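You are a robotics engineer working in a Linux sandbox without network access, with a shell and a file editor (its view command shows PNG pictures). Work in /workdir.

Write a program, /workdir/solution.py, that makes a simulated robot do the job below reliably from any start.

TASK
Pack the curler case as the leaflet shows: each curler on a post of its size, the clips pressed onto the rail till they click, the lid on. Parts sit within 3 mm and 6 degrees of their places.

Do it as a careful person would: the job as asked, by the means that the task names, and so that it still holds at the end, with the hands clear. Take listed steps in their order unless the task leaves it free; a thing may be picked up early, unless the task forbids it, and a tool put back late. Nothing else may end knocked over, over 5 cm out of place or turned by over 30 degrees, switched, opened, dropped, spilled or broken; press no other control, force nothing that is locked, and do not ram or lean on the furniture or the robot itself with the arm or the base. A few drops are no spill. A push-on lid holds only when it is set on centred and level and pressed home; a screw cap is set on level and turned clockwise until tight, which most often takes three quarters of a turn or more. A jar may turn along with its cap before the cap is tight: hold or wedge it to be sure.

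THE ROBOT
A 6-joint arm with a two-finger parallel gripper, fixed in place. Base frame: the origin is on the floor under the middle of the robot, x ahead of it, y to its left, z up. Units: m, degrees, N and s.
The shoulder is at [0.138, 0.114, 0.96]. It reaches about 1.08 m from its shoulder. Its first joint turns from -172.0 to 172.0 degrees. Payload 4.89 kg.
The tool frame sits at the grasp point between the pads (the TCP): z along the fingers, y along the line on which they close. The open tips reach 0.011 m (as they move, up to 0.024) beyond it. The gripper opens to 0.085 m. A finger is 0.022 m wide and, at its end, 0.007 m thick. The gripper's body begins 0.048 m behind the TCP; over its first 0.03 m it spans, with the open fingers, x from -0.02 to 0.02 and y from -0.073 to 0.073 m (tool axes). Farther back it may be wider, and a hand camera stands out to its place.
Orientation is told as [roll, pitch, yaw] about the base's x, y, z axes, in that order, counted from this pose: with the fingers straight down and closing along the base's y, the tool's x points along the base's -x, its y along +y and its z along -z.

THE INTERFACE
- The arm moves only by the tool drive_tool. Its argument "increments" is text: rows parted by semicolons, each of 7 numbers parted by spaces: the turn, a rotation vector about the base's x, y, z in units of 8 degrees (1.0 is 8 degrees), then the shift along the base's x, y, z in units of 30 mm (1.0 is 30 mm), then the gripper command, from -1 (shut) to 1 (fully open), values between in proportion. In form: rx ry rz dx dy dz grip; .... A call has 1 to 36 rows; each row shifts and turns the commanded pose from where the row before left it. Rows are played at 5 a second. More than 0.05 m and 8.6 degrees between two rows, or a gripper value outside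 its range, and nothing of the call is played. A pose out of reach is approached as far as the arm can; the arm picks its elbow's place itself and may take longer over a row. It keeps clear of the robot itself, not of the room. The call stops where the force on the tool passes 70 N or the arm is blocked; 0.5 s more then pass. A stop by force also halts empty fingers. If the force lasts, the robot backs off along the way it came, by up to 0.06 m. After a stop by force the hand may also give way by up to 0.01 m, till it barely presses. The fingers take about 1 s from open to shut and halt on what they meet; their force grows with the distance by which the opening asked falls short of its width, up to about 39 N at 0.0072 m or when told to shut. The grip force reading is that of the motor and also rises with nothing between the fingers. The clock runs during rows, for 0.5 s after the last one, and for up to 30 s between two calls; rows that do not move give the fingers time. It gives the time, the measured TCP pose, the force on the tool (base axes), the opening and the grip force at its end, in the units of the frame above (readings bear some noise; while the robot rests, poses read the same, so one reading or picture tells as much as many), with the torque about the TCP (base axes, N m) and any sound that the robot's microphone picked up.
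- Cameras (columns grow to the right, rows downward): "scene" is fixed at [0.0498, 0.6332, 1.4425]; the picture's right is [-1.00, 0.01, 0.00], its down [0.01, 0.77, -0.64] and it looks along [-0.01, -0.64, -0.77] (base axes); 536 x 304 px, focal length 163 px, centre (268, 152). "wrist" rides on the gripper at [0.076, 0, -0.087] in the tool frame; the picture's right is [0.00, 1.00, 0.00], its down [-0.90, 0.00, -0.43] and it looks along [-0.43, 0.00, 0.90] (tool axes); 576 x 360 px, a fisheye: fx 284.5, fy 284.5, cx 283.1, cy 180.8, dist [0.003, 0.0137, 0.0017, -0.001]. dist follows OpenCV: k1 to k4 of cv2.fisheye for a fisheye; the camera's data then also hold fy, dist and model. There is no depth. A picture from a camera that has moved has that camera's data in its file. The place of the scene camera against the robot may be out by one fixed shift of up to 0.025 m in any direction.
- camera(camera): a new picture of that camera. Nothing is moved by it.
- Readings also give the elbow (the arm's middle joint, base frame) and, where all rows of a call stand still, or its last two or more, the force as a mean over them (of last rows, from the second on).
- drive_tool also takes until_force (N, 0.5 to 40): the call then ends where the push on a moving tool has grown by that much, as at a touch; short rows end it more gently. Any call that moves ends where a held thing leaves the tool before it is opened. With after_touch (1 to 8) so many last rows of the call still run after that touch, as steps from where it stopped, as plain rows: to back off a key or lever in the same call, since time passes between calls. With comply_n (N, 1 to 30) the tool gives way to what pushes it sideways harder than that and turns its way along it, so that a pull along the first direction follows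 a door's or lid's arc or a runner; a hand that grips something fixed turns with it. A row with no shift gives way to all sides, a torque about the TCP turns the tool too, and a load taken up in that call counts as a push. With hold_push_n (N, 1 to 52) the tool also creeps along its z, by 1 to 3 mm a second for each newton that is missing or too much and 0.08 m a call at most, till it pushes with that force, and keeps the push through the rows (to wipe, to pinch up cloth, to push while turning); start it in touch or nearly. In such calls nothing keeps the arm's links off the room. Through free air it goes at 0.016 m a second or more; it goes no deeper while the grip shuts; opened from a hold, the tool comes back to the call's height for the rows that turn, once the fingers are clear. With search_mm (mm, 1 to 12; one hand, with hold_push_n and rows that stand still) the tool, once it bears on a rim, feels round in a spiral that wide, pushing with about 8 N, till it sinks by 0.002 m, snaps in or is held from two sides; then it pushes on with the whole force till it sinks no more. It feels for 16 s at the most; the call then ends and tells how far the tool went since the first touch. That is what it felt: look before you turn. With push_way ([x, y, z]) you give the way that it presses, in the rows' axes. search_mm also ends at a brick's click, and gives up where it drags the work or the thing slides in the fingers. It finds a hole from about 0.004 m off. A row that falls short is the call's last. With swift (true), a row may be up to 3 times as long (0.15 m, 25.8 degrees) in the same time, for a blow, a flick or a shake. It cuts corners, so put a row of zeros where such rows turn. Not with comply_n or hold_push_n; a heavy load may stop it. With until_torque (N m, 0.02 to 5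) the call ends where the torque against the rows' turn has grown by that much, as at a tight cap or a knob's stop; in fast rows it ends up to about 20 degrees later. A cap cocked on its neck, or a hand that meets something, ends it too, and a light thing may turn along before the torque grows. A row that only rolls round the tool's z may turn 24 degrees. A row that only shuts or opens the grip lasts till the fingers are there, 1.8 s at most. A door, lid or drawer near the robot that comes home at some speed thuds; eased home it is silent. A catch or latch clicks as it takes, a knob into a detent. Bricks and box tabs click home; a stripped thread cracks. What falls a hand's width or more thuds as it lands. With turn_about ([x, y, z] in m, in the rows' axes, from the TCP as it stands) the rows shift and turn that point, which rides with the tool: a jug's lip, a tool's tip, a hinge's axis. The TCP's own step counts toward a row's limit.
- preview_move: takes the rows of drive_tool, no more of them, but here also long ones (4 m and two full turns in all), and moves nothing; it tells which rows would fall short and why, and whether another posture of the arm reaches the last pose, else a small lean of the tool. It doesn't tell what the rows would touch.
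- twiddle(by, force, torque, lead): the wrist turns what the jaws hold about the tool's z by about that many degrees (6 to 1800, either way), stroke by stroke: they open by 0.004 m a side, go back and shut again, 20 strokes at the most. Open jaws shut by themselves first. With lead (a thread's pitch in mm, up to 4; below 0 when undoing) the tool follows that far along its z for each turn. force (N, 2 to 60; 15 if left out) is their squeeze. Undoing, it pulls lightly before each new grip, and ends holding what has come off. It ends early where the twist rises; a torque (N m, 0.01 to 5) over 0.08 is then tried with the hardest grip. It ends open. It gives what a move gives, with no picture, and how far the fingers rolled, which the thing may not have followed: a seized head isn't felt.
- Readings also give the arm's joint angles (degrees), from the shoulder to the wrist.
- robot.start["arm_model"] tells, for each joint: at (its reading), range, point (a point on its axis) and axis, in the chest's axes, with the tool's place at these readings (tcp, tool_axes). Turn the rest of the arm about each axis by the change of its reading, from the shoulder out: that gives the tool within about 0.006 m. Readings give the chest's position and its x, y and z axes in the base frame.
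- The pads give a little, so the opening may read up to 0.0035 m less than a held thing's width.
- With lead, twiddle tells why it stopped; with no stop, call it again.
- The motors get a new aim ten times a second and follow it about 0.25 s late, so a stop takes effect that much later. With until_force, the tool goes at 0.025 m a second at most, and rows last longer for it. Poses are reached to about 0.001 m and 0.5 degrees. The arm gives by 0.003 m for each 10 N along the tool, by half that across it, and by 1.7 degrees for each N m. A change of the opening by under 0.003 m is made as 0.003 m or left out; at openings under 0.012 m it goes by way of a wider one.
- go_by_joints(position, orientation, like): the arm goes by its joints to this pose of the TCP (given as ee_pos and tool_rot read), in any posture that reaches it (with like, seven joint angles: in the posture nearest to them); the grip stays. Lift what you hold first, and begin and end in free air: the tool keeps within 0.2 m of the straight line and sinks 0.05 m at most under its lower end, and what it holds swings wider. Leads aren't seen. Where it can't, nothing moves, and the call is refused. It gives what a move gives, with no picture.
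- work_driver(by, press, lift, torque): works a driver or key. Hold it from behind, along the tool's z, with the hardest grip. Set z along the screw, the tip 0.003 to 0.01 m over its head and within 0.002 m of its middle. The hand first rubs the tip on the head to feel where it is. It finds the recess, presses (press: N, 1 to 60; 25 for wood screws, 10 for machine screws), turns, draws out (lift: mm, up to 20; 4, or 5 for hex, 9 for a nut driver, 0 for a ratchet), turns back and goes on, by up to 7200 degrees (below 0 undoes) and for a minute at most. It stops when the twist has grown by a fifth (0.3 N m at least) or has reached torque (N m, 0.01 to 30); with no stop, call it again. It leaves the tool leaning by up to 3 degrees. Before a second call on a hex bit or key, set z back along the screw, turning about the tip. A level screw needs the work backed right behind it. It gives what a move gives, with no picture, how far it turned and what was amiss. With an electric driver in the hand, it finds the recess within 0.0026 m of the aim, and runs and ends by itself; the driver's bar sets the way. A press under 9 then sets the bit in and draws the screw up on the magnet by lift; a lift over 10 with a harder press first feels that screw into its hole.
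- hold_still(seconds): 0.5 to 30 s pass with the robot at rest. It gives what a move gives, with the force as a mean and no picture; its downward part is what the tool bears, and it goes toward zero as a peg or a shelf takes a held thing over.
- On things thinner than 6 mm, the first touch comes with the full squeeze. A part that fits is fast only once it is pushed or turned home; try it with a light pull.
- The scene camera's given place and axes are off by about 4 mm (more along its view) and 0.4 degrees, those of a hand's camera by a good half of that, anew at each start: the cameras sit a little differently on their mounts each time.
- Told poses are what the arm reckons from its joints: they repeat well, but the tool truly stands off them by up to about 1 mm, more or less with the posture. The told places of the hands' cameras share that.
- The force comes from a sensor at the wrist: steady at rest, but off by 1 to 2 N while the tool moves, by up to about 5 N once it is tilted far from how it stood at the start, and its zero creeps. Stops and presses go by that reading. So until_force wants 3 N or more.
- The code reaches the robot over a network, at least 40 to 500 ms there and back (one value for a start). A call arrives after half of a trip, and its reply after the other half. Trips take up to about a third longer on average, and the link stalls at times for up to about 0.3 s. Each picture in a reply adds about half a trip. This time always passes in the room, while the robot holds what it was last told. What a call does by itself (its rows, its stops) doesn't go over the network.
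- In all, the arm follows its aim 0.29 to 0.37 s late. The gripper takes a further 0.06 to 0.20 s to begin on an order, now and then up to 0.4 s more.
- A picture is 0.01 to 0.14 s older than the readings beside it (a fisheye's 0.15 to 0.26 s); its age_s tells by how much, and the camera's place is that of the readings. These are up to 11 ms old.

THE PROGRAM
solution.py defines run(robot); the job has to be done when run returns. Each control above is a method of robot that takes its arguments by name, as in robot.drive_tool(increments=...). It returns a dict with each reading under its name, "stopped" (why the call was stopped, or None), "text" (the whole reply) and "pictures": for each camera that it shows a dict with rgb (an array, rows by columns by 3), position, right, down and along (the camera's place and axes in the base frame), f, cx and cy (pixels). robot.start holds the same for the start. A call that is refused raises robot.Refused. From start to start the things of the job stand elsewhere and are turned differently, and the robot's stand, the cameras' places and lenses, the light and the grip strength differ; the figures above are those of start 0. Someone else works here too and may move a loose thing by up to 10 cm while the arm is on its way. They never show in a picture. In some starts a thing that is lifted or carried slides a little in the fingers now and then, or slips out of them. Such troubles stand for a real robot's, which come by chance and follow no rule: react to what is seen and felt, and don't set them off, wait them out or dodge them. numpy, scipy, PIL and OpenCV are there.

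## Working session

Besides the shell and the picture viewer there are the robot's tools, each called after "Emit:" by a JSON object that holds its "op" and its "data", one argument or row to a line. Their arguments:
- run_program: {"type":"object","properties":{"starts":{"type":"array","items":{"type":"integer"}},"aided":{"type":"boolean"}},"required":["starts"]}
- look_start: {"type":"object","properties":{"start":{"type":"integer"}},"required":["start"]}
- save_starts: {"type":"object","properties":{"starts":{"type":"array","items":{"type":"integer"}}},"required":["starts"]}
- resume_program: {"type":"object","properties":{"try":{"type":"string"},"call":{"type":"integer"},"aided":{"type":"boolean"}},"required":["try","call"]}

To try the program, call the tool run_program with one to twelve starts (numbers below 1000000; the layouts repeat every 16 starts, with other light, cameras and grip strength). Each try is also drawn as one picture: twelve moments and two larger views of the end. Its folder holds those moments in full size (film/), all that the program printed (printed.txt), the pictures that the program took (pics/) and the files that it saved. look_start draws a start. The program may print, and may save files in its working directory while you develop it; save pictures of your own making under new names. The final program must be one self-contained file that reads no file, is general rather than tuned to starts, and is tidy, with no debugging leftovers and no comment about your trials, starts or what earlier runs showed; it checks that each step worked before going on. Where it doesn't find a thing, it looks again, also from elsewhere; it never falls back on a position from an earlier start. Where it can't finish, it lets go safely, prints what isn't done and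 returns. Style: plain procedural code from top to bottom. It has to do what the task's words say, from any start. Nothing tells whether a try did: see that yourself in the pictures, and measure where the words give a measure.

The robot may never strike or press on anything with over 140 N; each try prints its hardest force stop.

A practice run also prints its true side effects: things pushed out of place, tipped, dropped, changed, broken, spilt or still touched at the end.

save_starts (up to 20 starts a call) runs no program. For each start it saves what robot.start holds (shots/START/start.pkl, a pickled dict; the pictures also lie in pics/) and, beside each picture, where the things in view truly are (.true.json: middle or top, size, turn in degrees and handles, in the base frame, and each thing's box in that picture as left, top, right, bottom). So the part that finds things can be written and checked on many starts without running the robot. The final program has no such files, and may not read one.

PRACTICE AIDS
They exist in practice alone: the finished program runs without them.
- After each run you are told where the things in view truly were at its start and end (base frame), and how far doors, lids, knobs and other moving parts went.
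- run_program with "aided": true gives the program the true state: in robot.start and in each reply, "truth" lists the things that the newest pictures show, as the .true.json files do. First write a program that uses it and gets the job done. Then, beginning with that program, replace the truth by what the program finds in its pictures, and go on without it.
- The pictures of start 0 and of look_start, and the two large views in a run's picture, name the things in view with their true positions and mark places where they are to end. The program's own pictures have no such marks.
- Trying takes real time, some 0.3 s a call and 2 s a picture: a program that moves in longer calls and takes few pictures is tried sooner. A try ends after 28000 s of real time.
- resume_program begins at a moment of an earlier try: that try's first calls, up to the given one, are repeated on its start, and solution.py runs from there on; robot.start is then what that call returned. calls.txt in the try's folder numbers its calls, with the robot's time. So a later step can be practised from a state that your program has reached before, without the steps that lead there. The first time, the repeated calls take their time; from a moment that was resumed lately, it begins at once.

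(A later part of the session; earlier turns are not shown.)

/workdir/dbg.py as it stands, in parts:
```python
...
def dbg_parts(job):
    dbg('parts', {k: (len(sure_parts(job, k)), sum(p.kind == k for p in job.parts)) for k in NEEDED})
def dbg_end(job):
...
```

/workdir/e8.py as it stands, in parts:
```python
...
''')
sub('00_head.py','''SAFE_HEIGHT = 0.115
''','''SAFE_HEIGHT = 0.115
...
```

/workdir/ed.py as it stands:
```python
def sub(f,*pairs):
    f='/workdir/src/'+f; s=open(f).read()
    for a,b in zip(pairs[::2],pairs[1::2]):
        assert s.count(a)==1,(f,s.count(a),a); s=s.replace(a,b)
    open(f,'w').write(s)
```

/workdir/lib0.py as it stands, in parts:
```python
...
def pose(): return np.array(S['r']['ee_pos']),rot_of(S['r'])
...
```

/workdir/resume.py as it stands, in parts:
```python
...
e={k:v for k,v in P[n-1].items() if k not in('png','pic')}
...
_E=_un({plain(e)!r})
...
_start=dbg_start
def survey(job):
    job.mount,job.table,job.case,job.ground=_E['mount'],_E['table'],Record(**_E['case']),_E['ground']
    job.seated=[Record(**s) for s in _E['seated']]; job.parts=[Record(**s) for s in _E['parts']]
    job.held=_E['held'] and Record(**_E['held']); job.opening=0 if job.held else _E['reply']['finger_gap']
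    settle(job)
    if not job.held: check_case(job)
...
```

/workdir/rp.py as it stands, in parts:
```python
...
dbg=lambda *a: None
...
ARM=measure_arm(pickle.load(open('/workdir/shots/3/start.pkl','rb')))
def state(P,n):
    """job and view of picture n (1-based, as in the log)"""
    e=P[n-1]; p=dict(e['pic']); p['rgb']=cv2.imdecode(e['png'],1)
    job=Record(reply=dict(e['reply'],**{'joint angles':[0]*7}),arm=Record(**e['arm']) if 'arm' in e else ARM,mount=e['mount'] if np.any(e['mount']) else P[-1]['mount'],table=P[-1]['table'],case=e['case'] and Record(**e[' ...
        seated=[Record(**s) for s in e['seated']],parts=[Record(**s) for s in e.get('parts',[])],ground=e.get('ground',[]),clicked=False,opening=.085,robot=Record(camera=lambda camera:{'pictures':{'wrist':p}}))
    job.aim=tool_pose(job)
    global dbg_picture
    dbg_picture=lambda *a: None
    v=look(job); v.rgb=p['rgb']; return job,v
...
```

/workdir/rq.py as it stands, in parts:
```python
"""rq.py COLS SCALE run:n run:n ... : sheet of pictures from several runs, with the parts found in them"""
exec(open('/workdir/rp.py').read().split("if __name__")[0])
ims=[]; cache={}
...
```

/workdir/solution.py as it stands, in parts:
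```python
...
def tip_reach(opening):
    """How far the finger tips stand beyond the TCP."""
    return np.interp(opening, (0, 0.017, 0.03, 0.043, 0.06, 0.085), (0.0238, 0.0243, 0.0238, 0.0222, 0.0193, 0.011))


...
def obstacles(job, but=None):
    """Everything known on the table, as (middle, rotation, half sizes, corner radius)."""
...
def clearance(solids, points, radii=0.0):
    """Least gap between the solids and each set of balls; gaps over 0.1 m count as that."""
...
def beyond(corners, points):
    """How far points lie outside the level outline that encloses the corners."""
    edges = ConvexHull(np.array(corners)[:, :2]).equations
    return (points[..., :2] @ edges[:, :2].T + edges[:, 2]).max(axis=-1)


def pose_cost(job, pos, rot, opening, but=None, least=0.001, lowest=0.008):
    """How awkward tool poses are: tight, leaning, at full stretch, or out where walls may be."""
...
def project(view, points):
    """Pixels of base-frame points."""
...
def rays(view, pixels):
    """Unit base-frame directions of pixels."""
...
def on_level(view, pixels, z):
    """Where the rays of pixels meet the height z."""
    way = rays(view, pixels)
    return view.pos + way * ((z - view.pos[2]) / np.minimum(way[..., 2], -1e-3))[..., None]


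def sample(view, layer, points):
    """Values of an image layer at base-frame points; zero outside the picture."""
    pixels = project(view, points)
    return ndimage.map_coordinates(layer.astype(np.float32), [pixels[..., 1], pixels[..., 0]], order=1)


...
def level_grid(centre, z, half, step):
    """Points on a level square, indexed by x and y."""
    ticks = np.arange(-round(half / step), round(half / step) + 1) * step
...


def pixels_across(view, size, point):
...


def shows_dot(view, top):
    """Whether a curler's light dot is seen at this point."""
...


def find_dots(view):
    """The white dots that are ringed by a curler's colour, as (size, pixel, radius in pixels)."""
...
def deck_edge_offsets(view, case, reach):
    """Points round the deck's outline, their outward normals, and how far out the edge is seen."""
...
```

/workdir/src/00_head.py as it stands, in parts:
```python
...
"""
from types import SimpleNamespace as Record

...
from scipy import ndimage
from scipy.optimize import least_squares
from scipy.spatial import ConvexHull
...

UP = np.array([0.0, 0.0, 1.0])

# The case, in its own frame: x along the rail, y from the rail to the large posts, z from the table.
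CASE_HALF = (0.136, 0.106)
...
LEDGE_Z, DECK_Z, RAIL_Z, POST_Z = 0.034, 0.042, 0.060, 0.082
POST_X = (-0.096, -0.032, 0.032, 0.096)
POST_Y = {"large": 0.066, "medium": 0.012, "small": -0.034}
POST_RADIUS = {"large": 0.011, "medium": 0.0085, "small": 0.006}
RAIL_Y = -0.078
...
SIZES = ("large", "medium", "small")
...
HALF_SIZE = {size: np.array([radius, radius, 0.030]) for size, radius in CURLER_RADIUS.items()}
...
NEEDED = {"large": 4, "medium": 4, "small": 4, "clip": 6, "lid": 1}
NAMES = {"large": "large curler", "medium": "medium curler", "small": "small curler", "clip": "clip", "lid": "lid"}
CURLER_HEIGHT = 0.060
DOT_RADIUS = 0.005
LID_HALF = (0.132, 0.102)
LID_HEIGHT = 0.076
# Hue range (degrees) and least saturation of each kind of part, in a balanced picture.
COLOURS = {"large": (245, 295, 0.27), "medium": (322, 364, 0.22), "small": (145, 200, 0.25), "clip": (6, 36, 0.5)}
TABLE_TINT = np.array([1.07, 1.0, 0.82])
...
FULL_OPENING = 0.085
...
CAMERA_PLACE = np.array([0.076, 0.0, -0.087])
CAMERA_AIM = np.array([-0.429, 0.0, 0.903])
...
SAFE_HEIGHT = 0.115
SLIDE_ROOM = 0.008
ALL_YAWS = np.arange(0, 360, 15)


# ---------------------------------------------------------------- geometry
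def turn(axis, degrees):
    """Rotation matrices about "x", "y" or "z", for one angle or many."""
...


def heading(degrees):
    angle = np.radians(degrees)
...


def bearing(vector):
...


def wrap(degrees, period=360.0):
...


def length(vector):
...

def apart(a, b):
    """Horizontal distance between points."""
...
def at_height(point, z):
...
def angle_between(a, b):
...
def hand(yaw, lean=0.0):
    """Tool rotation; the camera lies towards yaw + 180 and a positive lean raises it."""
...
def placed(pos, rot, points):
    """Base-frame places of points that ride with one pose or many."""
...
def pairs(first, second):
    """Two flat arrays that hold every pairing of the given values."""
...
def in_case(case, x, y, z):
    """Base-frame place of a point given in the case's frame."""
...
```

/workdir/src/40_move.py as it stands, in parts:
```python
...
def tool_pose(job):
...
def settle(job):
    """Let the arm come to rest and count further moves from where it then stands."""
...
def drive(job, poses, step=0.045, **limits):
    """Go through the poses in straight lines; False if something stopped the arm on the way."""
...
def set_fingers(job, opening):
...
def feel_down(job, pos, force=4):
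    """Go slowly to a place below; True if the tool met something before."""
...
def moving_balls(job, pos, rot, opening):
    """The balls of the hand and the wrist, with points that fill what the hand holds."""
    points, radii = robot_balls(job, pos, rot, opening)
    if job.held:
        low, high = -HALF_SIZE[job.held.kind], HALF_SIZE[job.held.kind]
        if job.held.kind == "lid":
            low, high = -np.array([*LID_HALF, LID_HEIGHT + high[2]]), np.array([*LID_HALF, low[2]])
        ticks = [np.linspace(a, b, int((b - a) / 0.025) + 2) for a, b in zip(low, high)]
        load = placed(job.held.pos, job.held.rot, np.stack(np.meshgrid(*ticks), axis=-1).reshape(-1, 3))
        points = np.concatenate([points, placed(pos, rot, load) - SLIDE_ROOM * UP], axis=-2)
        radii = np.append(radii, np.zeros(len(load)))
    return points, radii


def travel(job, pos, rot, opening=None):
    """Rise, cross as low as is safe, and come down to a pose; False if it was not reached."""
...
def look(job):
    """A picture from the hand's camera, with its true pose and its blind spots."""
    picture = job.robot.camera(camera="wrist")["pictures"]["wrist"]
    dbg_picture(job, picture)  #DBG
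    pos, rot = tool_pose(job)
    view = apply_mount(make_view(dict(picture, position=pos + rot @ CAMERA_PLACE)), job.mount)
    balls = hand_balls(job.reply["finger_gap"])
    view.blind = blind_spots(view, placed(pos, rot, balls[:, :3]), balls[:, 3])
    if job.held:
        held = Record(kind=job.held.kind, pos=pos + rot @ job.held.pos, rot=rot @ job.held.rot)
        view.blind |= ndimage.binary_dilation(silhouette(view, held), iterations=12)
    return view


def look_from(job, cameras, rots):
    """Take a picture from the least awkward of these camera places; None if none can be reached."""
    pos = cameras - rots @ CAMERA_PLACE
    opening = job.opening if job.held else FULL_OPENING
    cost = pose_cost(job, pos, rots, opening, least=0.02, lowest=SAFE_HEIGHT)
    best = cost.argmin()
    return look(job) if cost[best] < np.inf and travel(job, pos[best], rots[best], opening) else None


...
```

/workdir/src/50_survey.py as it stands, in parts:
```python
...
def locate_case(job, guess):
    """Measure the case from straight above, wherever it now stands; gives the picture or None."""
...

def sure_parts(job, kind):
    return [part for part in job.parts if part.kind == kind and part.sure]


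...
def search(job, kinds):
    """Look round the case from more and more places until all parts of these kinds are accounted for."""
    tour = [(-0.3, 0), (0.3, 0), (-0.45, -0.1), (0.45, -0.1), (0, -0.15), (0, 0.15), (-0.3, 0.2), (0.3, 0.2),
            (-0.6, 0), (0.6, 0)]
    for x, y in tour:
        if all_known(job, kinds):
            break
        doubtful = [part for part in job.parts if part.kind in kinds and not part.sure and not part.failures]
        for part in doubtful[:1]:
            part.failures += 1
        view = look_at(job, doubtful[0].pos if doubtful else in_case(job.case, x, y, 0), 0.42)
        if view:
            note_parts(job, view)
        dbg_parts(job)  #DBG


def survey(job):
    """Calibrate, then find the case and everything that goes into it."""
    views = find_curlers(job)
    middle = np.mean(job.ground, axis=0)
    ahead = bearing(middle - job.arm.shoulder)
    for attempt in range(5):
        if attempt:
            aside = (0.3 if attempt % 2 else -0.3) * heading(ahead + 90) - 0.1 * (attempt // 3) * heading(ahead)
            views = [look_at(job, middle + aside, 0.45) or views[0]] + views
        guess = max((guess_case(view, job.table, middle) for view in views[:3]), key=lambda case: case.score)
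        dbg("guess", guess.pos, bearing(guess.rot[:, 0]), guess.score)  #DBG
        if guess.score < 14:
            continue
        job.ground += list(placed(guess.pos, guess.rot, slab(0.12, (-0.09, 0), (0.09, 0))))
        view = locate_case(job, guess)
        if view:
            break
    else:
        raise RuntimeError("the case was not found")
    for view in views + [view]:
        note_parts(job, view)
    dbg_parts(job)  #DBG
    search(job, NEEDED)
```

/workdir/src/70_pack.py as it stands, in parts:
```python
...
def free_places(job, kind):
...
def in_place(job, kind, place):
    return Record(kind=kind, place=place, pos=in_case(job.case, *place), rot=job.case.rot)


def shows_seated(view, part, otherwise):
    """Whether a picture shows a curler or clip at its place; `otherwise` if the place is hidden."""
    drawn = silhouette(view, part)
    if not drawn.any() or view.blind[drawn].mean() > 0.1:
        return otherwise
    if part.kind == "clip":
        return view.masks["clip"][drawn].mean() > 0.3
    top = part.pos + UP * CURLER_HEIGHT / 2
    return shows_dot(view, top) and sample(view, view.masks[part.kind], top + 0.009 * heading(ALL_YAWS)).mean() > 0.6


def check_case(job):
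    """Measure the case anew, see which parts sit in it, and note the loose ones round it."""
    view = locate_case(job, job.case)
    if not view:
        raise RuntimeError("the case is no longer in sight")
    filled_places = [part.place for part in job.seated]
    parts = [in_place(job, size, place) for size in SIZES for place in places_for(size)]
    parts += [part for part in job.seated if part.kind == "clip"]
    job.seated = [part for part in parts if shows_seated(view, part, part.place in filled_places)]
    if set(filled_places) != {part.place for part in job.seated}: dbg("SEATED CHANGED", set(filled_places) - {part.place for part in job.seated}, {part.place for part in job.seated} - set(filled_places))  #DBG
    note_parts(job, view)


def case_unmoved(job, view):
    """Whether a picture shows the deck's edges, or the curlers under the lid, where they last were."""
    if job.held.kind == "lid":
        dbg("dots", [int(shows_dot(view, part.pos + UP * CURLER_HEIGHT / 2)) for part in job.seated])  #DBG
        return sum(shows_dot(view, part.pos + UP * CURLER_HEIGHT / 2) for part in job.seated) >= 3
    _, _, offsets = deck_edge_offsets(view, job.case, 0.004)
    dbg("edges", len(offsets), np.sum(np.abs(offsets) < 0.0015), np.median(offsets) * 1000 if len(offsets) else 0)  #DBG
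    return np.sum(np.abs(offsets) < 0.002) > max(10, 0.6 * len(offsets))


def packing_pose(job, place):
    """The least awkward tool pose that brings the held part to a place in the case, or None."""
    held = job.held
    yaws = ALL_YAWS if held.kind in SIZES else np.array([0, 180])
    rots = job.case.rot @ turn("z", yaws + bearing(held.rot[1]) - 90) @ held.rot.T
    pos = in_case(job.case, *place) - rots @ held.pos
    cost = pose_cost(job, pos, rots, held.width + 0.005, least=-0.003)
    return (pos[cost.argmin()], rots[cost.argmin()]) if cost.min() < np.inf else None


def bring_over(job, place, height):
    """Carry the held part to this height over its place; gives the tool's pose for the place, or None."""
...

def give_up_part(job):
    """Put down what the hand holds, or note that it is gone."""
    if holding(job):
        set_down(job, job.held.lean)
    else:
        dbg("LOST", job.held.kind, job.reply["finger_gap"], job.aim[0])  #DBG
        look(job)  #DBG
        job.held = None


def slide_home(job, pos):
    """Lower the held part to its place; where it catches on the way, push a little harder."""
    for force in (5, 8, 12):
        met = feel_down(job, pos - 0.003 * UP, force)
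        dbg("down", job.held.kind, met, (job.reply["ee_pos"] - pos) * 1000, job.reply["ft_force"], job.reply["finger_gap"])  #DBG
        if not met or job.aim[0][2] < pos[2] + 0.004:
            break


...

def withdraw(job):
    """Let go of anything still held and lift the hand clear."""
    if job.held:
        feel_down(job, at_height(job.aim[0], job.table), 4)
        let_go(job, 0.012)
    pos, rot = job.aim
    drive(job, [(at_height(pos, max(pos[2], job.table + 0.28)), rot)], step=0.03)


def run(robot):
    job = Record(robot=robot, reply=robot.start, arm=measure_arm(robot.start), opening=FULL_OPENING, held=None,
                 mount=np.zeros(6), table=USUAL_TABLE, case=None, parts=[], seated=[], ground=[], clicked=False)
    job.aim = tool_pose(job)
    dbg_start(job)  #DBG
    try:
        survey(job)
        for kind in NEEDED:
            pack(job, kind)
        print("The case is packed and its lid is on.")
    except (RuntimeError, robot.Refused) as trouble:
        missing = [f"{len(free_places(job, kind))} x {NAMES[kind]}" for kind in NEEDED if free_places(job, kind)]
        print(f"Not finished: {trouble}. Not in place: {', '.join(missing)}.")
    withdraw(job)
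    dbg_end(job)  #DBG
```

```bash
cd /workdir && grep -h "dots" runs/014*/log.txt | awk '{n=gsub(/1[,\]]/,"");printf "%d ",n}'; cp -r src src_v1 && cat > src/30_parts.py <<'EOF'


# ---------------------------------------------------------------- the shapes of the parts

def new_part(kind, pos, rot, sure=True, stray=False, place=None):
    """A part at a pose. A stray does not rest on the table; a part with a place sits in the case."""
    return Record(kind=kind, pos=pos, rot=rot, sure=sure, stray=stray, place=place, distance=np.inf, seen_from=pos)


def slab(half_x, *edges):
    """Corners of a solid that spans +-half_x over the given (y, z) corners."""
    return np.array([(x, y, z) for x in (-half_x, half_x) for y, z in edges])


def block(half_x, left, right, low, high):
    return slab(half_x, (left, low), (right, low), (right, high), (left, high))


def drum(radius, low, high):
    return np.concatenate([radius * heading(ALL_YAWS) + UP * end for end in (low, high)])


@cache
def shape(kind):
    """A part (of the lid, its handle) as a list of convex pieces, each given by its corners."""
    x, y, z = HALF_SIZE[kind]
    if kind in SIZES:
        return [drum(x, -z, z)]
    if kind == "lid":
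        return [np.concatenate([block(a, -b, b, -c, c) for a, b, c in HALF_SIZE[kind] - 0.0016 * (1 - np.eye(3))])]
    jaws = [block(x, side * 0.0033, side * y, -z, 0.006) for side in (-1, 1)]
    wings = [slab(0.011, (0, 0.003), (side * 0.006, 0.003), (side * 0.0076, z), (side * 0.005, z)) for side in (-1, 1)]
    return jaws + wings + [block(x, -y, y, 0, 0.006)]


def bulk(kind):
    """Points that mark out the room that a part takes."""
    if kind != "lid":
        return np.concatenate(shape(kind))
    ticks = [np.linspace(-half, half, 11) for half in LID_HALF] + [-HALF_SIZE[kind][2] - np.linspace(0, LID_HEIGHT, 4)]
    return np.stack(np.meshgrid(*ticks), axis=-1).reshape(-1, 3)


def rests(kind):
    """The ways a part can rest on a level top, as (rotation, height of its middle)."""
    x, y, z = HALF_SIZE[kind]
    if kind == "lid":
        return [(np.eye(3), LID_HEIGHT + z)]
    if kind in SIZES:
        return [(np.eye(3), z), (turn("x", 90), y)]
    return [(np.eye(3), z), (turn("x", 90), y), (turn("y", 90), x), (turn("x", 180), z)]


def outlines(view, pieces, pos, rot):
    """The outline of each convex piece in the picture."""
    corners = [project(view, placed(pos, rot, piece)) for piece in pieces]
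    return [points[cv2.convexHull(points.astype(np.float32), returnPoints=False)[:, 0]] for points in corners]


def paint(view, pieces, pos, rot):
    canvas = np.zeros(view.image.shape[:2], np.uint8)
    for outline in outlines(view, pieces, pos, rot):
        cv2.fillConvexPoly(canvas, np.round(outline * 16).astype(np.int32), 1, shift=4)
    return canvas > 0


def silhouette(view, part):
    return paint(view, shape(part.kind), part.pos, part.rot)


def widened(mask, pixels):
    return cv2.dilate(mask.astype(np.uint8), None, iterations=pixels) > 0


def covered(view, parts):
    """Mask of these parts in a picture, with a narrow margin."""
    return widened(np.any([np.zeros_like(view.blind)] + [silhouette(view, part) for part in parts], axis=0), 2)


# ---------------------------------------------------------------- finding parts on the table

def off_outline(view, pieces, pos, rot, pixels):
    """How many pixels the given ones lie outside (+) or inside (-) the outline of a part."""
    distances = []
    for outline in outlines(view, pieces, pos, rot):
        edges = np.roll(outline, -1, axis=0) - outline
        normals = edges[:, ::-1] * (1, -1) / (length(edges)[:, None] + 1e-9)
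        distances.append((pixels @ normals.T - (outline * normals).sum(axis=1)).max(axis=1))
    return np.min(distances, axis=0)


def filled(view, blob):
    """A blob together with its holes and the dark hollows in its outline."""
    hull = cv2.convexHull(np.argwhere(blob)[:, ::-1].astype(np.int32))
    within = cv2.fillConvexPoly(np.zeros(blob.shape, np.uint8), hull, 1) > 0
    return ndimage.binary_fill_holes(blob | within & (view.image.max(axis=2) < 0.25) & ~view.blind)


def border(blob, hidden):
    """The pixels on a blob's border that nothing cuts, and their share."""
    contours, _ = cv2.findContours(blob.astype(np.uint8), cv2.RETR_EXTERNAL, cv2.CHAIN_APPROX_NONE)
    pixels = np.concatenate(contours)[:, 0]
    free = ~widened(hidden, 1)[pixels[:, 1], pixels[:, 0]]
    return pixels[free].astype(float), free.mean()


def fit_blob(view, blob, kind, level, hidden):
    """The part, resting on this level, that explains a blob best; None if none does."""
    blob = filled(view, blob)
    pieces, (pixels, share) = shape(kind), border(blob, hidden)
    centre = np.array(ndimage.center_of_mass(blob))[::-1]
    if len(pixels) < 30 or share < 0.7:
        return None

    def misses(v, rest, height):
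        off = off_outline(view, pieces, at_height(v, level + height), turn("z", v[2]) @ rest, pixels)
        return np.append(off + v[3], 2 * (v[3] - 0.3))

    fits = []
    for rest, height in rests(kind):
        starts = [np.array([*on_level(view, centre, level + height)[:2], yaw, 0.3]) for yaw in range(0, 180, 20)]
        first = min(starts, key=lambda v: np.abs(misses(v, rest, height)).sum())
        for flip in (0, 180) if kind == "clip" and abs(rest[2, 2]) < 0.5 else (0,):
            fit = least_squares(misses, first + (0, 0, flip, 0), args=(rest, height), loss="cauchy", f_scale=0.7,
                                x_scale=(0.001, 0.001, 3, 1), max_nfev=15, xtol=1e-4)
            part = new_part(kind, at_height(fit.x, level + height), turn("z", fit.x[2]) @ rest, sure=False)
            drawn = silhouette(view, part) & ~hidden
            part.match = (drawn & blob).sum() / (drawn | blob).sum()
            part.miss = (fit.cost / len(pixels) + 1 - part.match) * (1.2 if rest[2, 2] < -0.5 else 1)
            fits.append(part)
    part = min(fits, key=lambda fit: fit.miss)
    return part if part.match > 0.78 else None


def blobs(view, mask, kind, level):
    """The patches of a mask that have about the size of a part on this level."""
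    labels, _ = ndimage.label(mask)
    sizes = np.bincount(labels.ravel())
    for label in np.flatnonzero(sizes[1:] > 60) + 1:
        blob = labels == label
        centre = np.array(ndimage.center_of_mass(blob))[::-1]
        place = on_level(view, centre, level + rests(kind)[0][1])
        usual = pixels_across(view, 2 * np.prod(HALF_SIZE[kind]) ** (1 / 3), place) ** 2
        if rays(view, centre)[2] < -0.4 and 0.4 < sizes[label] / usual < 2.6:
            yield blob


def fit_parts(view, kind, level, hidden):
    """The parts of a kind that a picture shows resting on this level."""
    fits = [fit_blob(view, blob, kind, level, hidden) for blob in blobs(view, view.masks[kind] & ~hidden, kind, level)]
    return [part for part in fits if part]


def tell_ends(view, curler):
    """Point a curler's z from its hole to its dot, going by the end that faces the camera."""
    sight = view.pos - curler.pos
    rot = curler.rot if curler.rot[:, 2] @ sight > 0 else curler.rot @ FLIP
    end = curler.pos + rot[:, 2] * CURLER_HEIGHT / 2
    spots = [end + radius * heading(ALL_YAWS) @ rot.T for radius in (0, 0.002, 0.004, 0.011)]
    white = sample(view, view.image.min(axis=2), np.array(spots))
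    curler.rot = rot if white[:3].max() > 1.4 * np.median(white[3]) + 0.06 else rot @ FLIP
    curler.ends_known = rot[:, 2] @ (view.pos - end) > 0.35 * length(sight) and not sample(view, view.blind, end[None])[0]


def over_case(job, point, margin=0.0):
    return bool(np.all(np.abs((point - job.case.pos) @ job.case.rot)[:2] < np.add(CASE_HALF, margin)))


def find_parts(job, view):
    """The loose parts that a picture shows on the table."""
    found = []
    for size, pixel, radius in find_dots(view):
        top = on_level(view, pixel, job.table + CURLER_HEIGHT)
        curler = new_part(size, top - UP * CURLER_HEIGHT / 2, np.eye(3), sure=False)
        drawn = silhouette(view, curler) & ~view.blind
        curler.match, curler.ends_known = (drawn & view.masks[size]).sum() / max(drawn.sum(), 1), True
        packed = over_case(job, on_level(view, pixel, job.table + DECK_Z + CURLER_HEIGHT), -0.015)
        if 0.7 < radius / pixels_across(view, DOT_RADIUS, top) < 1.3 and curler.match > 0.7 and not packed:
            found.append(curler)
    for kind in NEEDED:
        hidden = view.blind | covered(view, [part for part in found + job.seated if part.kind == kind])
        for part in fit_parts(view, kind, job.table, hidden):
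            if kind in SIZES:
                tell_ends(view, part)
            found.append(part)
    return [part for part in found if apart(part.pos, job.arm.shoulder) < 1.25
            and not over_case(job, part.pos, 0.09 * (part.kind == "lid"))]


def vanished(view, part):
    """Whether a picture plainly shows that a part is no longer at its place."""
    sight = part.pos - view.pos
    drawn = silhouette(view, part)
    if -sight[2] < 0.7 * length(sight) or drawn.sum() < 60 or view.blind[drawn].mean() > 0.2:
        return False
    return np.any([view.masks[kind][drawn] for kind in NEEDED], axis=0).mean() < 0.35


def forget(job, part):
    job.parts = [other for other in job.parts if other is not part]
    job.seated = [other for other in job.seated if other is not part]


def note_parts(job, view):
    """Bring the list of loose parts up to date. A part is sure once seen closely or from two places."""
    job.parts = [part for part in job.parts if not vanished(view, part)]
    for new in find_parts(job, view):
        distance, reach = length(new.pos - view.pos), 1.6 * HALF_SIZE[new.kind][0]
        near = [old for old in job.parts if old.kind == new.kind and apart(old.pos, new.pos) < reach]
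        part = min(near, key=lambda old: apart(old.pos, new.pos), default=new)
        if not near:
            job.parts.append(new)
        elif part.stray:
            continue
        elif part.kind in SIZES and part.rot[:, 2] @ new.rot[:, 2] < -0.5:
            mistaken = part if new.ends_known else new
            mistaken.rot = mistaken.rot @ FLIP
        if near and part.distance < np.inf and length(part.seen_from - view.pos) > 0.05:
            part.sure |= apart(part.pos, new.pos) < 0.008
        if distance < max(part.distance, 0.33):
            part.pos, part.rot, part.distance, part.seen_from = new.pos, new.rot, distance, view.pos
        part.sure |= distance < 0.33 and new.match > 0.85
        if part.sure and part.kind == "lid":
            job.parts = [other for other in job.parts if other.kind != "lid"] + [part]
            job.ground += list(placed(part.pos, part.rot, slab(0.115, (-0.085, 0), (0.085, 0))))
        elif part.sure:
            job.ground.append(part.pos)


# ---------------------------------------------------------------- finding a part that lies askew

def evidence(job, view, kind):
    """Per pixel: 1 for a kind's colour that nothing known explains, 0 where it could hide, else -1."""
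    known = [part for part in job.parts + job.seated if part.sure]
    own = view.blind | covered(view, [part for part in known if part.kind == kind])
    if kind == "lid":
        handles = list(blobs(view, view.masks[kind] & ~own, kind, job.table + 0.05))
        return np.where(own, 0, np.where(np.any(handles, axis=0), 1, -1)).astype(np.float32)
    feet = [(size, np.array([x, POST_Y[size], 0])) for size in SIZES for x in POST_X]
    rings = [foot + drum(POST_RADIUS[size] + 0.008, DECK_Z, DECK_Z) for size, foot in feet if size == kind]
    fittings = [foot + drum(POST_RADIUS[size], DECK_Z, POST_Z) for size, foot in feet]
    fittings.append(block(0.122, RAIL_Y - 0.003, RAIL_Y + 0.003, DECK_Z, RAIL_Z))
    own |= paint(view, rings, job.case.pos, job.case.rot)
    barred = covered(view, known) | paint(view, fittings, job.case.pos, job.case.rot) | (view.image.max(axis=2) < 0.25)
    return np.select([own, ndimage.binary_fill_holes(view.masks[kind]), barred], [0, 1, 0], -1).astype(np.float32)


def likeliest_spot(job, views, kind, ruled_out=()):
    """The place at which the pictures agree best on unexplained colour; None if there is none."""
    plane = level_grid(job.case.pos, job.table, 0.75, 0.007).reshape(-1, 3)
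    plane = plane[beyond(job.ground, plane) < 0.12]
    for spot in ruled_out:
        plane = plane[apart(plane, spot) > 0.04]
    heights = np.arange(0.008, 0.13, 0.007) + LID_HEIGHT * (kind == "lid")
    points = (plane + heights[:, None, None] * UP).reshape(-1, 3)
    votes = job.table - points[:, 2]
    for view in views:
        votes += sample(view, cv2.GaussianBlur(evidence(job, view, kind), (0, 0), 4), points)
    return points[votes.argmax()] if votes.max() > 0.4 else None


def fit_stray(job, views, kind, spot):
    """The pose near a spot, however tilted, that explains the pictures best; None if none does."""
    layers = [evidence(job, view, kind) for view in views]

    def posed(v):
        return new_part(kind, spot + v[:3], turn("z", v[3]) @ turn("x", v[4]) @ turn("z", v[5]), stray=True)

    def labels(v):
        part = posed(v)
        return [layer[silhouette(view, part)] for view, layer in zip(views, layers)]

    bounds = [(-0.035, 0.035)] * 3 + [(-180, 180), (0, 40 if kind == "lid" else 180), (-180, 180)]
    best = differential_evolution(lambda v: -np.concatenate(labels(v)).sum(), bounds, popsize=12, maxiter=70,
                                  seed=0, polish=False).x
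    inside = labels(best)
    agreeing = sum(np.sum(values > 0) > 0.2 * len(values) for values in inside)
    dbg("STRAY fit", kind, posed(best).pos * 1000, posed(best).rot[:, 2], [(int(np.sum(v > 0)), int(np.sum(v < 0)), len(v)) for v in inside])  #DBG
    return posed(best) if agreeing >= 2 and np.mean(np.concatenate(inside) < 0) < 0.22 else None
EOF
cat > e9.py <<'EOF'
from ed import sub
sub('00_head.py','from types import','from functools import cache\nfrom itertools import product\nfrom types import')
sub('00_head.py','import least_squares','import differential_evolution, least_squares')
sub('00_head.py','UP = np.array([0.0, 0.0, 1.0])\n','UP = np.array([0.0, 0.0, 1.0])\nFLIP = np.diag([1.0, -1.0, -1.0])\n')
sub('00_head.py','"clip": (6, 36, 0.5)','"clip": (6, 36, 0.62)')
s=open('src/40_move.py').read()
a=s.index('        low, high = -HALF_SIZE'); b=s.index('        points = np.concatenate([points, placed(pos, rot, load)')
s=s[:a]+'        load = placed(job.held.pos, job.held.rot, bulk(job.held.kind))\n'+s[b:]
s=s.replace('''        held = Record(kind=job.held.kind, pos=pos + rot @ job.held.pos, rot=rot @ job.held.rot)
        view.blind |= ndimage.binary_dilation(silhouette(view, held), iterations=12)
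''','''        view.blind |= widened(paint(view, shape(job.held.kind), pos + rot @ job.held.pos, rot @ job.held.rot), 10)
''')
a=s.index('def look_from')
s=s[:a]+'''def look_from(job, cameras, rots, extra=0):
    """Take a picture from the least awkward of these camera places; None if none can be reached."""
    pos = cameras - rots @ CAMERA_PLACE
    opening = job.opening if job.held else FULL_OPENING
    cost = pose_cost(job, pos, rots, opening, least=0.02, lowest=SAFE_HEIGHT) + extra
    best = cost.argmin()
    return look(job) if cost[best] < np.inf and travel(job, pos[best], rots[best], opening) else None


def look_at(job, point, distance, yaws=ALL_YAWS, leans=(-30, -15, 0, 15), unlike=()):
    """A picture of a point, from farther off if need be, and from other places than the views given."""
    rots, farther = pairs(hand(*pairs(yaws, leans)), np.array([0, 0.1]))
    cameras = point - (distance + farther[:, None]) * (rots @ CAMERA_AIM)
    repeats = sum(length(cameras - view.pos) < 0.11 for view in unlike)
    return look_from(job, cameras, rots, 30 * farther + 2 * repeats)
'''
open('src/40_move.py','w').write(s)

s=open('src/50_survey.py').read()
a=s.index('def sure_parts'); b=s.index('def survey')
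s=s[:a]+'''def missing(job, kind):
    return sum(part.kind == kind and part.sure for part in job.parts + job.seated) < NEEDED[kind]


def look_for_parts(job, views, point, distance, leans=(-30, -15, 0, 15)):
    """Add a picture from a new place to the views, and note the parts in it."""
    view = look_at(job, point, distance, leans=leans, unlike=views)
    if view:
        note_parts(job, view)
        views.append(view)


def examine(job, kind, spot):
    """Look at a place closely from three sides and note the part there, however it lies; gives the views."""
    views = []
    for _ in range(3):
        look_for_parts(job, views, spot, 0.3, (10, -20))
        if not missing(job, kind):
            return views
    spot = likeliest_spot(job, views, kind)
    stray = spot is not None and fit_stray(job, views, kind, spot)
    if stray:
        job.parts.append(stray)
        job.ground.append(stray.pos)
    return views


def search(job, kind):
    """Look from more and more places until all parts of a kind are accounted for."""
    tour = [(0, 0), (-0.3, 0), (0.3, 0), (-0.45, -0.1), (0.45, -0.1), (0, -0.15), (0, 0.15), (-0.3, 0.2), (0.3, 0.2),
            (-0.6, 0), (0.6, 0)]
    views, visited, examined = [], [], []
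    for _ in range(24):
        if not missing(job, kind):
            job.parts = [part for part in job.parts if part.sure or part.kind != kind]
            return
        doubtful = [part.pos for part in job.parts if part.kind == kind and not part.sure
                    and sum(apart(part.pos, spot) < 0.03 for spot in visited) < 2]
        spot = likeliest_spot(job, views, kind, examined) if views and not doubtful else None
        dbg("search", kind, doubtful[:1], spot, len(tour))  #DBG
        if doubtful:
            visited.append(doubtful[0])
            look_for_parts(job, views, doubtful[0], 0.3)
        elif spot is not None:
            examined.append(spot)
            views += examine(job, kind, spot)
        elif tour:
            look_for_parts(job, views, in_case(job.case, *tour.pop(0), 0), 0.42)


'''+s[b:]
s=s.replace('''    search(job, NEEDED)''','''    for kind in NEEDED:
        search(job, kind)''')
s=s.replace("dbg_parts(job)  #DBG\n    for kind","dbg_parts(job)  #DBG\n    for kind")
open('src/50_survey.py','w').write(s)
EOF
python3 e9.py
cat > src/60_handle.py <<'EOF'


# ---------------------------------------------------------------- taking and putting down
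# A part is taken to "pack" it, to "tip" it a quarter turn, to "move" it to a better place on the
# table, or (the lid) to "draw" it within reach.

def upright(part):
    return part.rot[2, 2] > 0.9


def closing_lines(part, purpose):
    """The bearings along which the fingers can close on a part, each with its width and length there."""
    size, any_way = 2 * HALF_SIZE[part.kind], purpose in ("move", "draw")
    if part.kind in SIZES and abs(part.rot[2, 2]) > 0.9:
        return [(np.arange(0, 180, 15), size[0], 0)]
    if part.kind in SIZES:
        axis = bearing(part.rot[:, 2:].T)
        return [(axis + 90, size[0], size[2])] + [(axis, size[2], 0)] * int(any_way and abs(part.rot[2, 2]) < 0.3)
    axes = (1,) if part.kind == "lid" or purpose == "pack" else (1, 0, 2) if any_way else (1, 0)
    return [(bearing(part.rot.T[[axis]]), size[axis], size[0] if axis else size[1])
            for axis in axes if abs(part.rot[2, axis]) < 0.65]


def grasps(part, purpose):
    """The grasps that serve a purpose, in groups that share an opening."""
    corners, standing = placed(part.pos, part.rot, np.concatenate(shape(part.kind))), abs(part.rot[2, 2]) > 0.9
    leans = np.arange(-60, 61, 10)
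    if purpose == "tip":
        leans = np.array([-45, -38, -30, 45, 52, 60])
    elif purpose == "pack" and part.kind != "lid":
        leans = np.array([0] if part.kind == "clip" else [0, -15, -30])
    depth = 0.006 if part.stray else 0.012 if part.kind == "lid" or not standing else 0.004 - 0.005 * (purpose == "pack")
    variants = [(0, 0, 0.016)]
    if purpose in ("move", "draw"):
        variants = list(product(range(-36, 37, 12), (0, -0.3, 0.3), (0.016, 0.007)))
    for (across, width, span), (skew, shift, room) in product(closing_lines(part, purpose), variants):
        if shift and not span or skew and len(across) > 1:
            continue
        yaw, lean = pairs(np.append(across - 90, across + 90) + skew, leans)
        if purpose == "tip" and not standing:
            from_top = lean * (heading(yaw) @ part.rot[:, 2]) > 0
            yaw, lean = yaw[from_top], lean[from_top]
        rot = hand(yaw, lean)
        tips = part.pos + 0.008 * rot[..., 2] + shift * span * heading(yaw - skew)
        tips[:, 2] = np.maximum(part.pos[2] - depth, corners[:, 2].min() + 0.0025 + 0.011 * np.abs(rot[:, 2, 0]))
        yield Record(pos=tips - tip_reach(width) * rot[..., 2], rot=rot, lean=lean, skew=skew, width=width,
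                     opening=min(np.ptp(corners @ heading(across[0] + skew)) + room, FULL_OPENING),
                     extra=30 * width + abs(skew) / 8 + 3 * abs(shift) + 300 * (0.016 - room))


def best_grasp(job, part, purpose, keep=None):
    """The least awkward grasp, or the one nearest to the rotation to keep; None if there is none."""
    best, lowest = None, 0.008 + LID_HEIGHT * (part.kind == "lid")
    for group in grasps(part, purpose):
        cost = pose_cost(job, group.pos, group.rot, group.opening, but=part, lowest=lowest) + group.extra
        for failed in job.failed:
            cost += 3 * (length(group.pos - failed.pos) < 0.025) * (angle_between(group.rot, failed.rot) < 25)
        if keep is not None:
            cost += angle_between(group.rot, keep)
        index = cost.argmin()
        if cost[index] < (best.cost if best else np.inf):
            best = Record(pos=group.pos[index], rot=group.rot[index], lean=group.lean[index], cost=cost[index],
                          width=group.width, opening=group.opening, skew=group.skew, purpose=purpose, part=part)
    return best


def holding(job):
    return job.reply["finger_gap"] > 0.004


def let_go(job, room):
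    set_fingers(job, job.reply["finger_gap"] + room)
    job.held = None


def seen_again(job, part):
    """Look at a part from where the hand is; False unless it is there and still rests the same way."""
    view, before = look(job), part.rot[2].copy()
    if part.stray or part.place:
        return not vanished(view, part)
    view.blind |= widened(covered(view, [other for other in job.parts if other is not part and other.sure and (
        other.kind == part.kind or length(other.pos - view.pos) < length(part.pos - view.pos))]), 2)
    note_parts(job, view)
    turned = np.abs(np.abs(part.rot[2]) - np.abs(before)).max() if part.kind == "clip" else 0
    return part.seen_from is view.pos and turned + abs(part.rot[2, 2] - before[2]) < 0.5


def take(job, grasp):
    """Look at a part again from just above it and grasp it; False if it changed or is not held."""
    part, lift = grasp.part, 0.045 if grasp.part.kind == "lid" else 0.06
    if not travel(job, grasp.pos + lift * UP, grasp.rot, max(grasp.opening, 0.06)):
        return False
    seen = seen_again(job, part)
    dbg("take", part.kind, grasp.purpose, "lean", grasp.lean, "skew", grasp.skew, "w", grasp.width, "cost %.2f" % grasp.cost, seen, part.pos * 1000, part.rot[:, 2], "STRAY" * part.stray)  #DBG
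    grasp = seen and best_grasp(job, part, grasp.purpose, keep=grasp.rot)
    if not grasp or angle_between(grasp.rot, job.aim[1]) > 16:
        return False
    job.opening = grasp.opening
    drive(job, [(at_height(grasp.pos, job.aim[0][2]), grasp.rot)] * 3)
    if feel_down(job, grasp.pos) and job.aim[0][2] > grasp.pos[2] + 0.004:
        dbg("touched on the way down", job.aim[0] - grasp.pos)  #DBG
        return False
    set_fingers(job, 0)
    pos, rot = tool_pose(job)
    job.held = Record(kind=part.kind, pos=(part.pos - pos) @ rot * (1, 0, 1), width=job.reply["finger_gap"],
                      rot=grasp.rot.T @ turn("z", grasp.skew) @ part.rot, lean=grasp.lean)
    dbg("grasped", job.reply["finger_gap"], job.reply["finger_force"], (pos - grasp.pos) * 1000)  #DBG
    if not holding(job) or grasp.purpose in ("pack", "tip") and abs(job.held.width - grasp.width + 0.001) > 0.004:
        let_go(job, 0.016)
        return False
    forget(job, part)
    return True


def note_loss(job):
    """The part has slipped out of the fingers; it is to be looked for below the hand."""
    held, (pos, rot) = job.held, job.aim
    on_case = over_case(job, pos, length(bulk(held.kind)).max())
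    height = job.table + on_case * (DECK_Z + CURLER_HEIGHT) + rests(held.kind)[0][1]
    spin = turn("z", bearing((rot @ held.rot)[:, 0]))
    dbg("LOST", held.kind, job.reply["finger_gap"], pos, on_case)  #DBG
    look(job)  #DBG
    job.parts.append(new_part(held.kind, at_height(pos + rot @ held.pos, height), spin, sure=False))
    job.held = None


def free_spots(job, margin):
    """Places on the table, among those where things have stood, with this much room round them."""
    spots = level_grid(job.case.pos, job.table + 0.01, 0.7, 0.035).reshape(-1, 3)
    spots = spots[(beyond(job.ground, spots) < 0) & (apart(spots, job.arm.shoulder) < 0.88)]
    return spots[clearance(obstacles(job), spots[:, None], margin) > 0] * (1, 1, 0)


def set_down(job, lean):
    """Put the held part on the table with the tool at this lean, where its next grasp is easy."""
    if not holding(job):
        return note_loss(job)
    held, rot = job.held, hand(0, lean)
    model = new_part(held.kind, UP * (job.table - (bulk(held.kind) @ (rot @ held.rot)[2]).min()), rot @ held.rot)
    margin = 0.175 if held.kind == "lid" else 0.05
    spots, yaws = pairs(free_spots(job, margin), ALL_YAWS[::2])
    spins = turn("z", yaws)
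    pos = spots + spins @ (model.pos - rot @ held.pos)
    cost = pose_cost(job, pos, spins @ rot, held.width + 0.012, least=0.006)
    cost += 4 * apart(spots, job.aim[0]) + 20 * np.maximum(beyond(job.ground, spots) + margin, 0)
    chosen = np.argsort(cost)[:400]
    cost = cost[chosen]
    for group in list(grasps(model, "pack" if upright(model) else "tip"))[:1]:
        step = max(len(group.pos) // 5, 1)
        cost = cost + np.min([pose_cost(job, spots[chosen] + spins[chosen] @ place, spins[chosen] @ way,
                                        group.opening, least=0.006).clip(0, 20)
                              for place, way in zip(group.pos[::step], group.rot[::step])], axis=0)
    if not np.isfinite(cost).any():
        raise RuntimeError("there is no room to put a part down")
    best = chosen[cost.argmin()]
    dbg("set down", spots[best], yaws[best], lean, "cost %.2f" % cost.min())  #DBG
    if travel(job, pos[best] + (SLIDE_ROOM + 0.004) * UP, spins[best] @ rot):
        feel_down(job, pos[best] - 0.008 * UP, 3)
        settle(job)
        dbg("down at", (job.aim[0] - pos[best]) * 1000, job.reply["ft_force"])  #DBG
    if not holding(job):
        return note_loss(job)
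    let_go(job, 0.012)
    stable = np.abs(model.rot[2]).max() > 0.99 and length(job.aim[0] - pos[best]) < 0.004
    job.parts.append(new_part(held.kind, spots[best] + model.pos, spins[best] @ model.rot, sure=stable))


def inward(job):
    """The level direction across the case that points to the robot's side."""
    return job.case.rot[:, 1] * np.sign((job.arm.shoulder - job.case.pos) @ job.case.rot[:, 1])


def draw_nearer(job, lid):
    """Slide the held lid over the table towards the robot."""
    shift = 0.055 * inward(job) + 0.025 * heading(bearing(job.arm.shoulder - lid.pos))
    drive(job, [(job.aim[0] + shift + 0.001 * UP, job.aim[1])], step=0.005, until_force=12)
    let_go(job, 0.03)
    job.parts.append(new_part("lid", lid.pos + shift, lid.rot, sure=False))


def plan_part(job, part):
    """The grasp that brings a part a step nearer to being packed, or None."""
    if part.stray:
        return best_grasp(job, part, "move")
    direct = best_grasp(job, part, "pack" if upright(part) else "tip")
    if direct and direct.cost < 6:
        return direct
    detour = best_grasp(job, part, "draw" if part.kind == "lid" else "move")
    if detour:
        detour.cost += 4
    return min(filter(None, (direct, detour)), key=lambda grasp: grasp.cost, default=None)


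def plan_step(job, kind):
    """The next grasp: of a stray, else of a part of this kind, else of what hems such a part in."""
    parts = [part for part in job.parts if part.stray] or [part for part in job.parts if part.kind == kind and part.sure]
    options = list(filter(None, [plan_part(job, part) for part in parts]))
    if options:
        return min(options, key=lambda grasp: grasp.cost)
    for part in parts:
        others = [other for other in job.parts + job.seated
                  if other is not part and other.sure and not (other.place and other.kind == "clip")]
        gaps = [apart(placed(other.pos, other.rot, bulk(other.kind)), part.pos).min() for other in others]
        for index in np.argsort(gaps):
            grasp = gaps[index] < 0.07 and best_grasp(job, others[index], "move")
            if grasp:
                dbg("NOTE clearing", others[index].kind, others[index].pos)  #DBG
                return grasp
    raise RuntimeError(f"no {NAMES[kind]} was found within reach")
EOF
python3 - <<'EOF'
s=open('/workdir/src/70_pack.py').read()
s=s.replace('''    return Record(kind=kind, place=place, pos=in_case(job.case, *place), rot=job.case.rot)''','''    return new_part(kind, in_case(job.case, *place), job.case.rot, place=place)''')
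a=s.index('def shows_seated'); b=s.index('def check_case')
s=s[:a]+'''def shows_seated(view, part, expected):
    """Whether a picture shows a curler or clip at its place; as expected if the place is hidden."""
    drawn = silhouette(view, part)
    if not drawn.any() or view.blind[drawn].mean() > 0.1:
        return expected
    if part.kind == "clip":
        return view.masks["clip"][drawn].mean() > 0.25
    top = part.pos + UP * CURLER_HEIGHT / 2
    coloured = sample(view, view.masks[part.kind], top + 0.009 * heading(ALL_YAWS)).mean() > 0.7
    return coloured and (expected or shows_dot(view, top))


'''+s[b:]
a=s.index('def case_unmoved'); b=s.index('def packing_pose')
s=s[:a]+'''def case_unmoved(job, view):
    """Whether a picture shows the deck's edges, or the curlers under the lid, where they last were.

    A doubt that a new measurement of the case has not borne out is not raised twice.
    """
    if job.held.kind == "lid":
        dbg("dots", sum(shows_dot(view, part.pos + UP * CURLER_HEIGHT / 2) for part in job.seated))  #DBG
        shown = sum(shows_dot(view, part.pos + UP * CURLER_HEIGHT / 2) for part in job.seated) >= 3
    else:
        _, _, offsets = deck_edge_offsets(view, job.case, 0.004)
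        dbg("edges", len(offsets), np.sum(np.abs(offsets) < 0.0015), np.median(offsets) * 1000 if len(offsets) else 0)  #DBG
        shown = np.sum(np.abs(offsets) < 0.002) > max(10, 0.6 * len(offsets))
    cleared = job.doubted and apart(job.doubted.pos, job.case.pos) < 0.002
    job.doubted = None if shown or cleared else job.case
    if not shown: dbg("NOTE case doubted", bool(cleared))  #DBG
    return not job.doubted


'''+s[b:]
a=s.index('def give_up_part'); b=s.index('def slide_home')
s=s[:a]+s[b:]
a=s.index('def slide_home'); b=s.index('def withdraw')
s=s[:a]+'''def slide_home(job, pose):
    """Lower the held part to its place, a little harder where it catches; gives how high it stopped."""
    if not pose:
        return np.inf
    for force in (5, 8, 12):
        met = feel_down(job, pose[0] - 0.003 * UP, force)
        dbg("down", job.held.kind, met, (job.reply["ee_pos"] - pose[0]) * 1000, job.reply["ft_force"], job.reply["finger_gap"])  #DBG
        if not met or job.clicked or not holding(job) or job.aim[0][2] < pose[0][2] + 0.004:
            break
    settle(job)
    return job.aim[0][2] - pose[0][2] if holding(job) else np.inf


def seat_curler(job, place):
    """Lower the held curler over its post until it stands on the deck."""
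    if slide_home(job, bring_over(job, place, SAFE_HEIGHT + SLIDE_ROOM - DECK_Z)) < LONGEST_SLIDE:
        job.seated.append(in_place(job, job.held.kind, place))
        let_go(job, 0.007)
    else:
        set_down(job, job.held.lean)


def press_home(job, most):
    """Press down in small steps until a click, the given force or a slip, then take the load off."""
    rest, start = job.reply["ft_force"][2], job.reply["ee_pos"][2]
    for _ in range(10):
        if job.clicked or job.reply["ft_force"][2] - rest > most or job.reply["ee_pos"][2] < start - 0.005:
            break
        drive(job, [(job.aim[0] - 0.004 * UP, job.aim[1])] * 2)
        dbg("press", job.reply["ee_pos"], job.reply["ft_force"], job.reply["finger_gap"], job.clicked)  #DBG
    drive(job, [(at_height(job.aim[0], job.reply["ee_pos"][2]), job.aim[1])])


def press_with_tips(job, part, yaws, most):
    """Press on a part at its place with the shut finger tips; gives how much too high it then stands."""
    pos = part.pos + UP * (HALF_SIZE[part.kind][2] + tip_reach(0))
    rots = job.case.rot @ hand(np.array(yaws))
    rot = rots[pose_cost(job, np.tile(pos, (len(rots), 1)), rots, 0, but=part).argmin()]
    if not travel(job, pos + 0.02 * UP, rot, 0) or not feel_down(job, pos - 0.005 * UP):
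        return np.inf
    if job.aim[0][2] < pos[2] + 0.006:
        press_home(job, most)
    dbg("TIPS", part.kind, (job.reply["ee_pos"] - pos) * 1000, job.clicked)  #DBG
    return job.reply["ee_pos"][2] - pos[2]


def seat_clip(job, place):
    """Set the held clip on the rail and press it till it clicks, with the finger tips if the grip is too weak."""
    height = slide_home(job, bring_over(job, place, RAIL_Z - DECK_Z + SLIDE_ROOM + 0.012))
    if holding(job) and (job.clicked or height < 0.007):
        press_home(job, 40)
        let_go(job, 0.007)
    else:
        set_down(job, job.held.lean)
    clip = in_place(job, "clip", place)
    job.seated.append(clip)
    if not job.clicked:
        view = locate_case(job, job.case)
        too_high = press_with_tips(job, clip, (90, 270), 55) if view and shows_seated(view, clip, False) else np.inf
        if not job.clicked and too_high > 0.0005:
            forget(job, clip)


def lid_is_home(job, lid):
    """Whether the lid is seen over the middle of the case and is felt to be right down."""
    views = []
    for _ in range(2):
        view = look_at(job, lid.pos, 0.28, leans=(15, 0), unlike=views)
        for fit in fit_parts(view, "lid", job.table + LEDGE_Z, view.blind) if view else []:
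            dbg("lid seen", (fit.pos - lid.pos) * 1000, wrap(bearing(fit.rot[:, 0]) - bearing(lid.rot[:, 0]), 180), fit.match)  #DBG
            if apart(fit.pos, lid.pos) < 0.006 and abs(fit.rot[:, 0] @ lid.rot[:, 1]) < 0.06:
                return press_with_tips(job, lid, (0, 90, 180, 270), 35) < 0.002
        views += filter(None, [view])
    return False


def seat_lid(job, place):
    """Carry the lid round by the robot's side, lower it over the case and press it home."""
    (pos, rot), front, pose = job.aim, inward(job), packing_pose(job, place)
    way = front + 0.5 * heading(bearing(job.arm.shoulder - pos))
    before = max((job.case.pos - pos) @ front + 0.04, 0.02) / (way @ front)
    height = SAFE_HEIGHT + SLIDE_ROOM + 0.005 - LEDGE_Z
    detour = [(pos + before * way + 0.015 * UP, rot), (pose[0] + 0.05 * front + height * UP, pose[1])] if pose else []
    for waypoint in detour:
        if holding(job):
            travel(job, *waypoint)
    lid = in_place(job, "lid", place)
    if holding(job) and slide_home(job, bring_over(job, place, height)) < LONGEST_SLIDE:
        let_go(job, 0.016)
        job.parts.append(new_part("lid", lid.pos + LONGEST_SLIDE * UP, lid.rot, sure=False))
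    else:
        set_down(job, job.held.lean)
    loose = job.parts.pop()
    job.seated.append(lid)
    if not (apart(loose.pos, lid.pos) < 0.03 and lid_is_home(job, lid)):
        forget(job, lid)
        job.parts.append(loose)


def do_step(job, grasp):
    """Take a part and do with it what the grasp is for; where that fails, its pose is in doubt."""
    part = grasp.part
    if not take(job, grasp):
        job.failed.append(grasp)
        part.sure, part.stray, part.distance = bool(part.place), False, np.inf
    elif grasp.purpose == "pack":
        job.clicked = False
        seat = seat_curler if part.kind in SIZES else seat_clip if part.kind == "clip" else seat_lid
        seat(job, max(free_places(job, part.kind), key=lambda place: apart(in_case(job.case, *place), job.aim[0])))
    elif grasp.purpose == "draw":
        draw_nearer(job, part)
    else:
        set_down(job, grasp.lean - 90 * np.sign(grasp.lean) * (grasp.purpose == "tip"))


def lid_covers_case(job):
    return any(part.kind == "lid" and over_case(job, part.pos, 0.09) for part in job.parts + job.seated)


def pack(job):
    """Fill the places in the leaflet's order, step by step, checking the case after each step at it."""
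    for _ in range(MOST_STEPS):
        kinds = [kind for kind in NEEDED if free_places(job, kind)]
        if not kinds:
            return
        search(job, kinds[0])
        grasp = plan_step(job, kinds[0])
        at_case = grasp.purpose == "pack" or grasp.part.stray or grasp.part.place
        do_step(job, grasp)
        if at_case and not lid_covers_case(job):
            check_case(job)
    raise RuntimeError("too many steps failed")


'''+s[b:]
s=s.replace('''parts=[], seated=[], ground=[], clicked=False)''','''parts=[], seated=[], ground=[], failed=[],
                 clicked=False, doubted=None)''')
s=s.replace('''        for kind in NEEDED:
            pack(job, kind)
''','''        pack(job)
''')
s=s.replace('''    except (RuntimeError, robot.Refused) as trouble:
        missing = [f"{len(free_places(job, kind))} x {NAMES[kind]}" for kind in NEEDED if free_places(job, kind)]
        print(f"Not finished: {trouble}. Not in place: {', '.join(missing)}.")
''','''    except Exception as trouble:
        import traceback; dbg("NOTE", traceback.format_exc())  #DBG
        left = [f"{len(free_places(job, kind))} x {NAMES[kind]}" for kind in NEEDED if free_places(job, kind)]
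        print(f"Not finished: {trouble}. Not in place: {', '.join(left)}.")
''')
open('/workdir/src/70_pack.py','w').write(s)
s=open('/workdir/src/00_head.py').read()
s=s.replace('SLIDE_ROOM = 0.008\n','SLIDE_ROOM = 0.008\nLONGEST_SLIDE = 0.028\nMOST_STEPS = 90\n')
open('/workdir/src/00_head.py','w').write(s)
s=open('/workdir/dbg.py').read()
s=s.replace("len(sure_parts(job, k))","sum(p.kind == k and p.sure for p in job.parts)")
open('/workdir/dbg.py','w').write(s)
s=open('/workdir/rp.py').read()
s=s.replace("[Record(**s) for s in e['seated']],parts=[Record(**s) for s in e.get('parts',[])]","[rec(s) for s in e['seated']],parts=[rec(s) for s in e.get('parts',[])],failed=[],doubted=None")
s=s.replace("def state(","def rec(s): return Record(**{**vars(new_part(s['kind'],s['pos'],s['rot'])),**s})\ndef state(")
open('/workdir/rp.py','w').write(s)
s=open('/workdir/resume.py').read()
s=s.replace("job.seated=[Record(**s) for s in _E['seated']]; job.parts=[Record(**s) for s in _E['parts']]","rec=lambda s: Record(**{{**vars(new_part(s['kind'],s['pos'],s['rot'])),**s}})\n    job.seated=[rec(s) for s in _E['seated']]; job.parts=[rec(s) for s in _E['parts']]")
open('/workdir/resume.py','w').write(s)
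EOF
./build.sh; python3 -m pyflakes solution.py 2>&1 | head
```

```text
9 3 3 7 9 5 3 3 8 1519 solution.py
python3.13: No module named pyflakes
```

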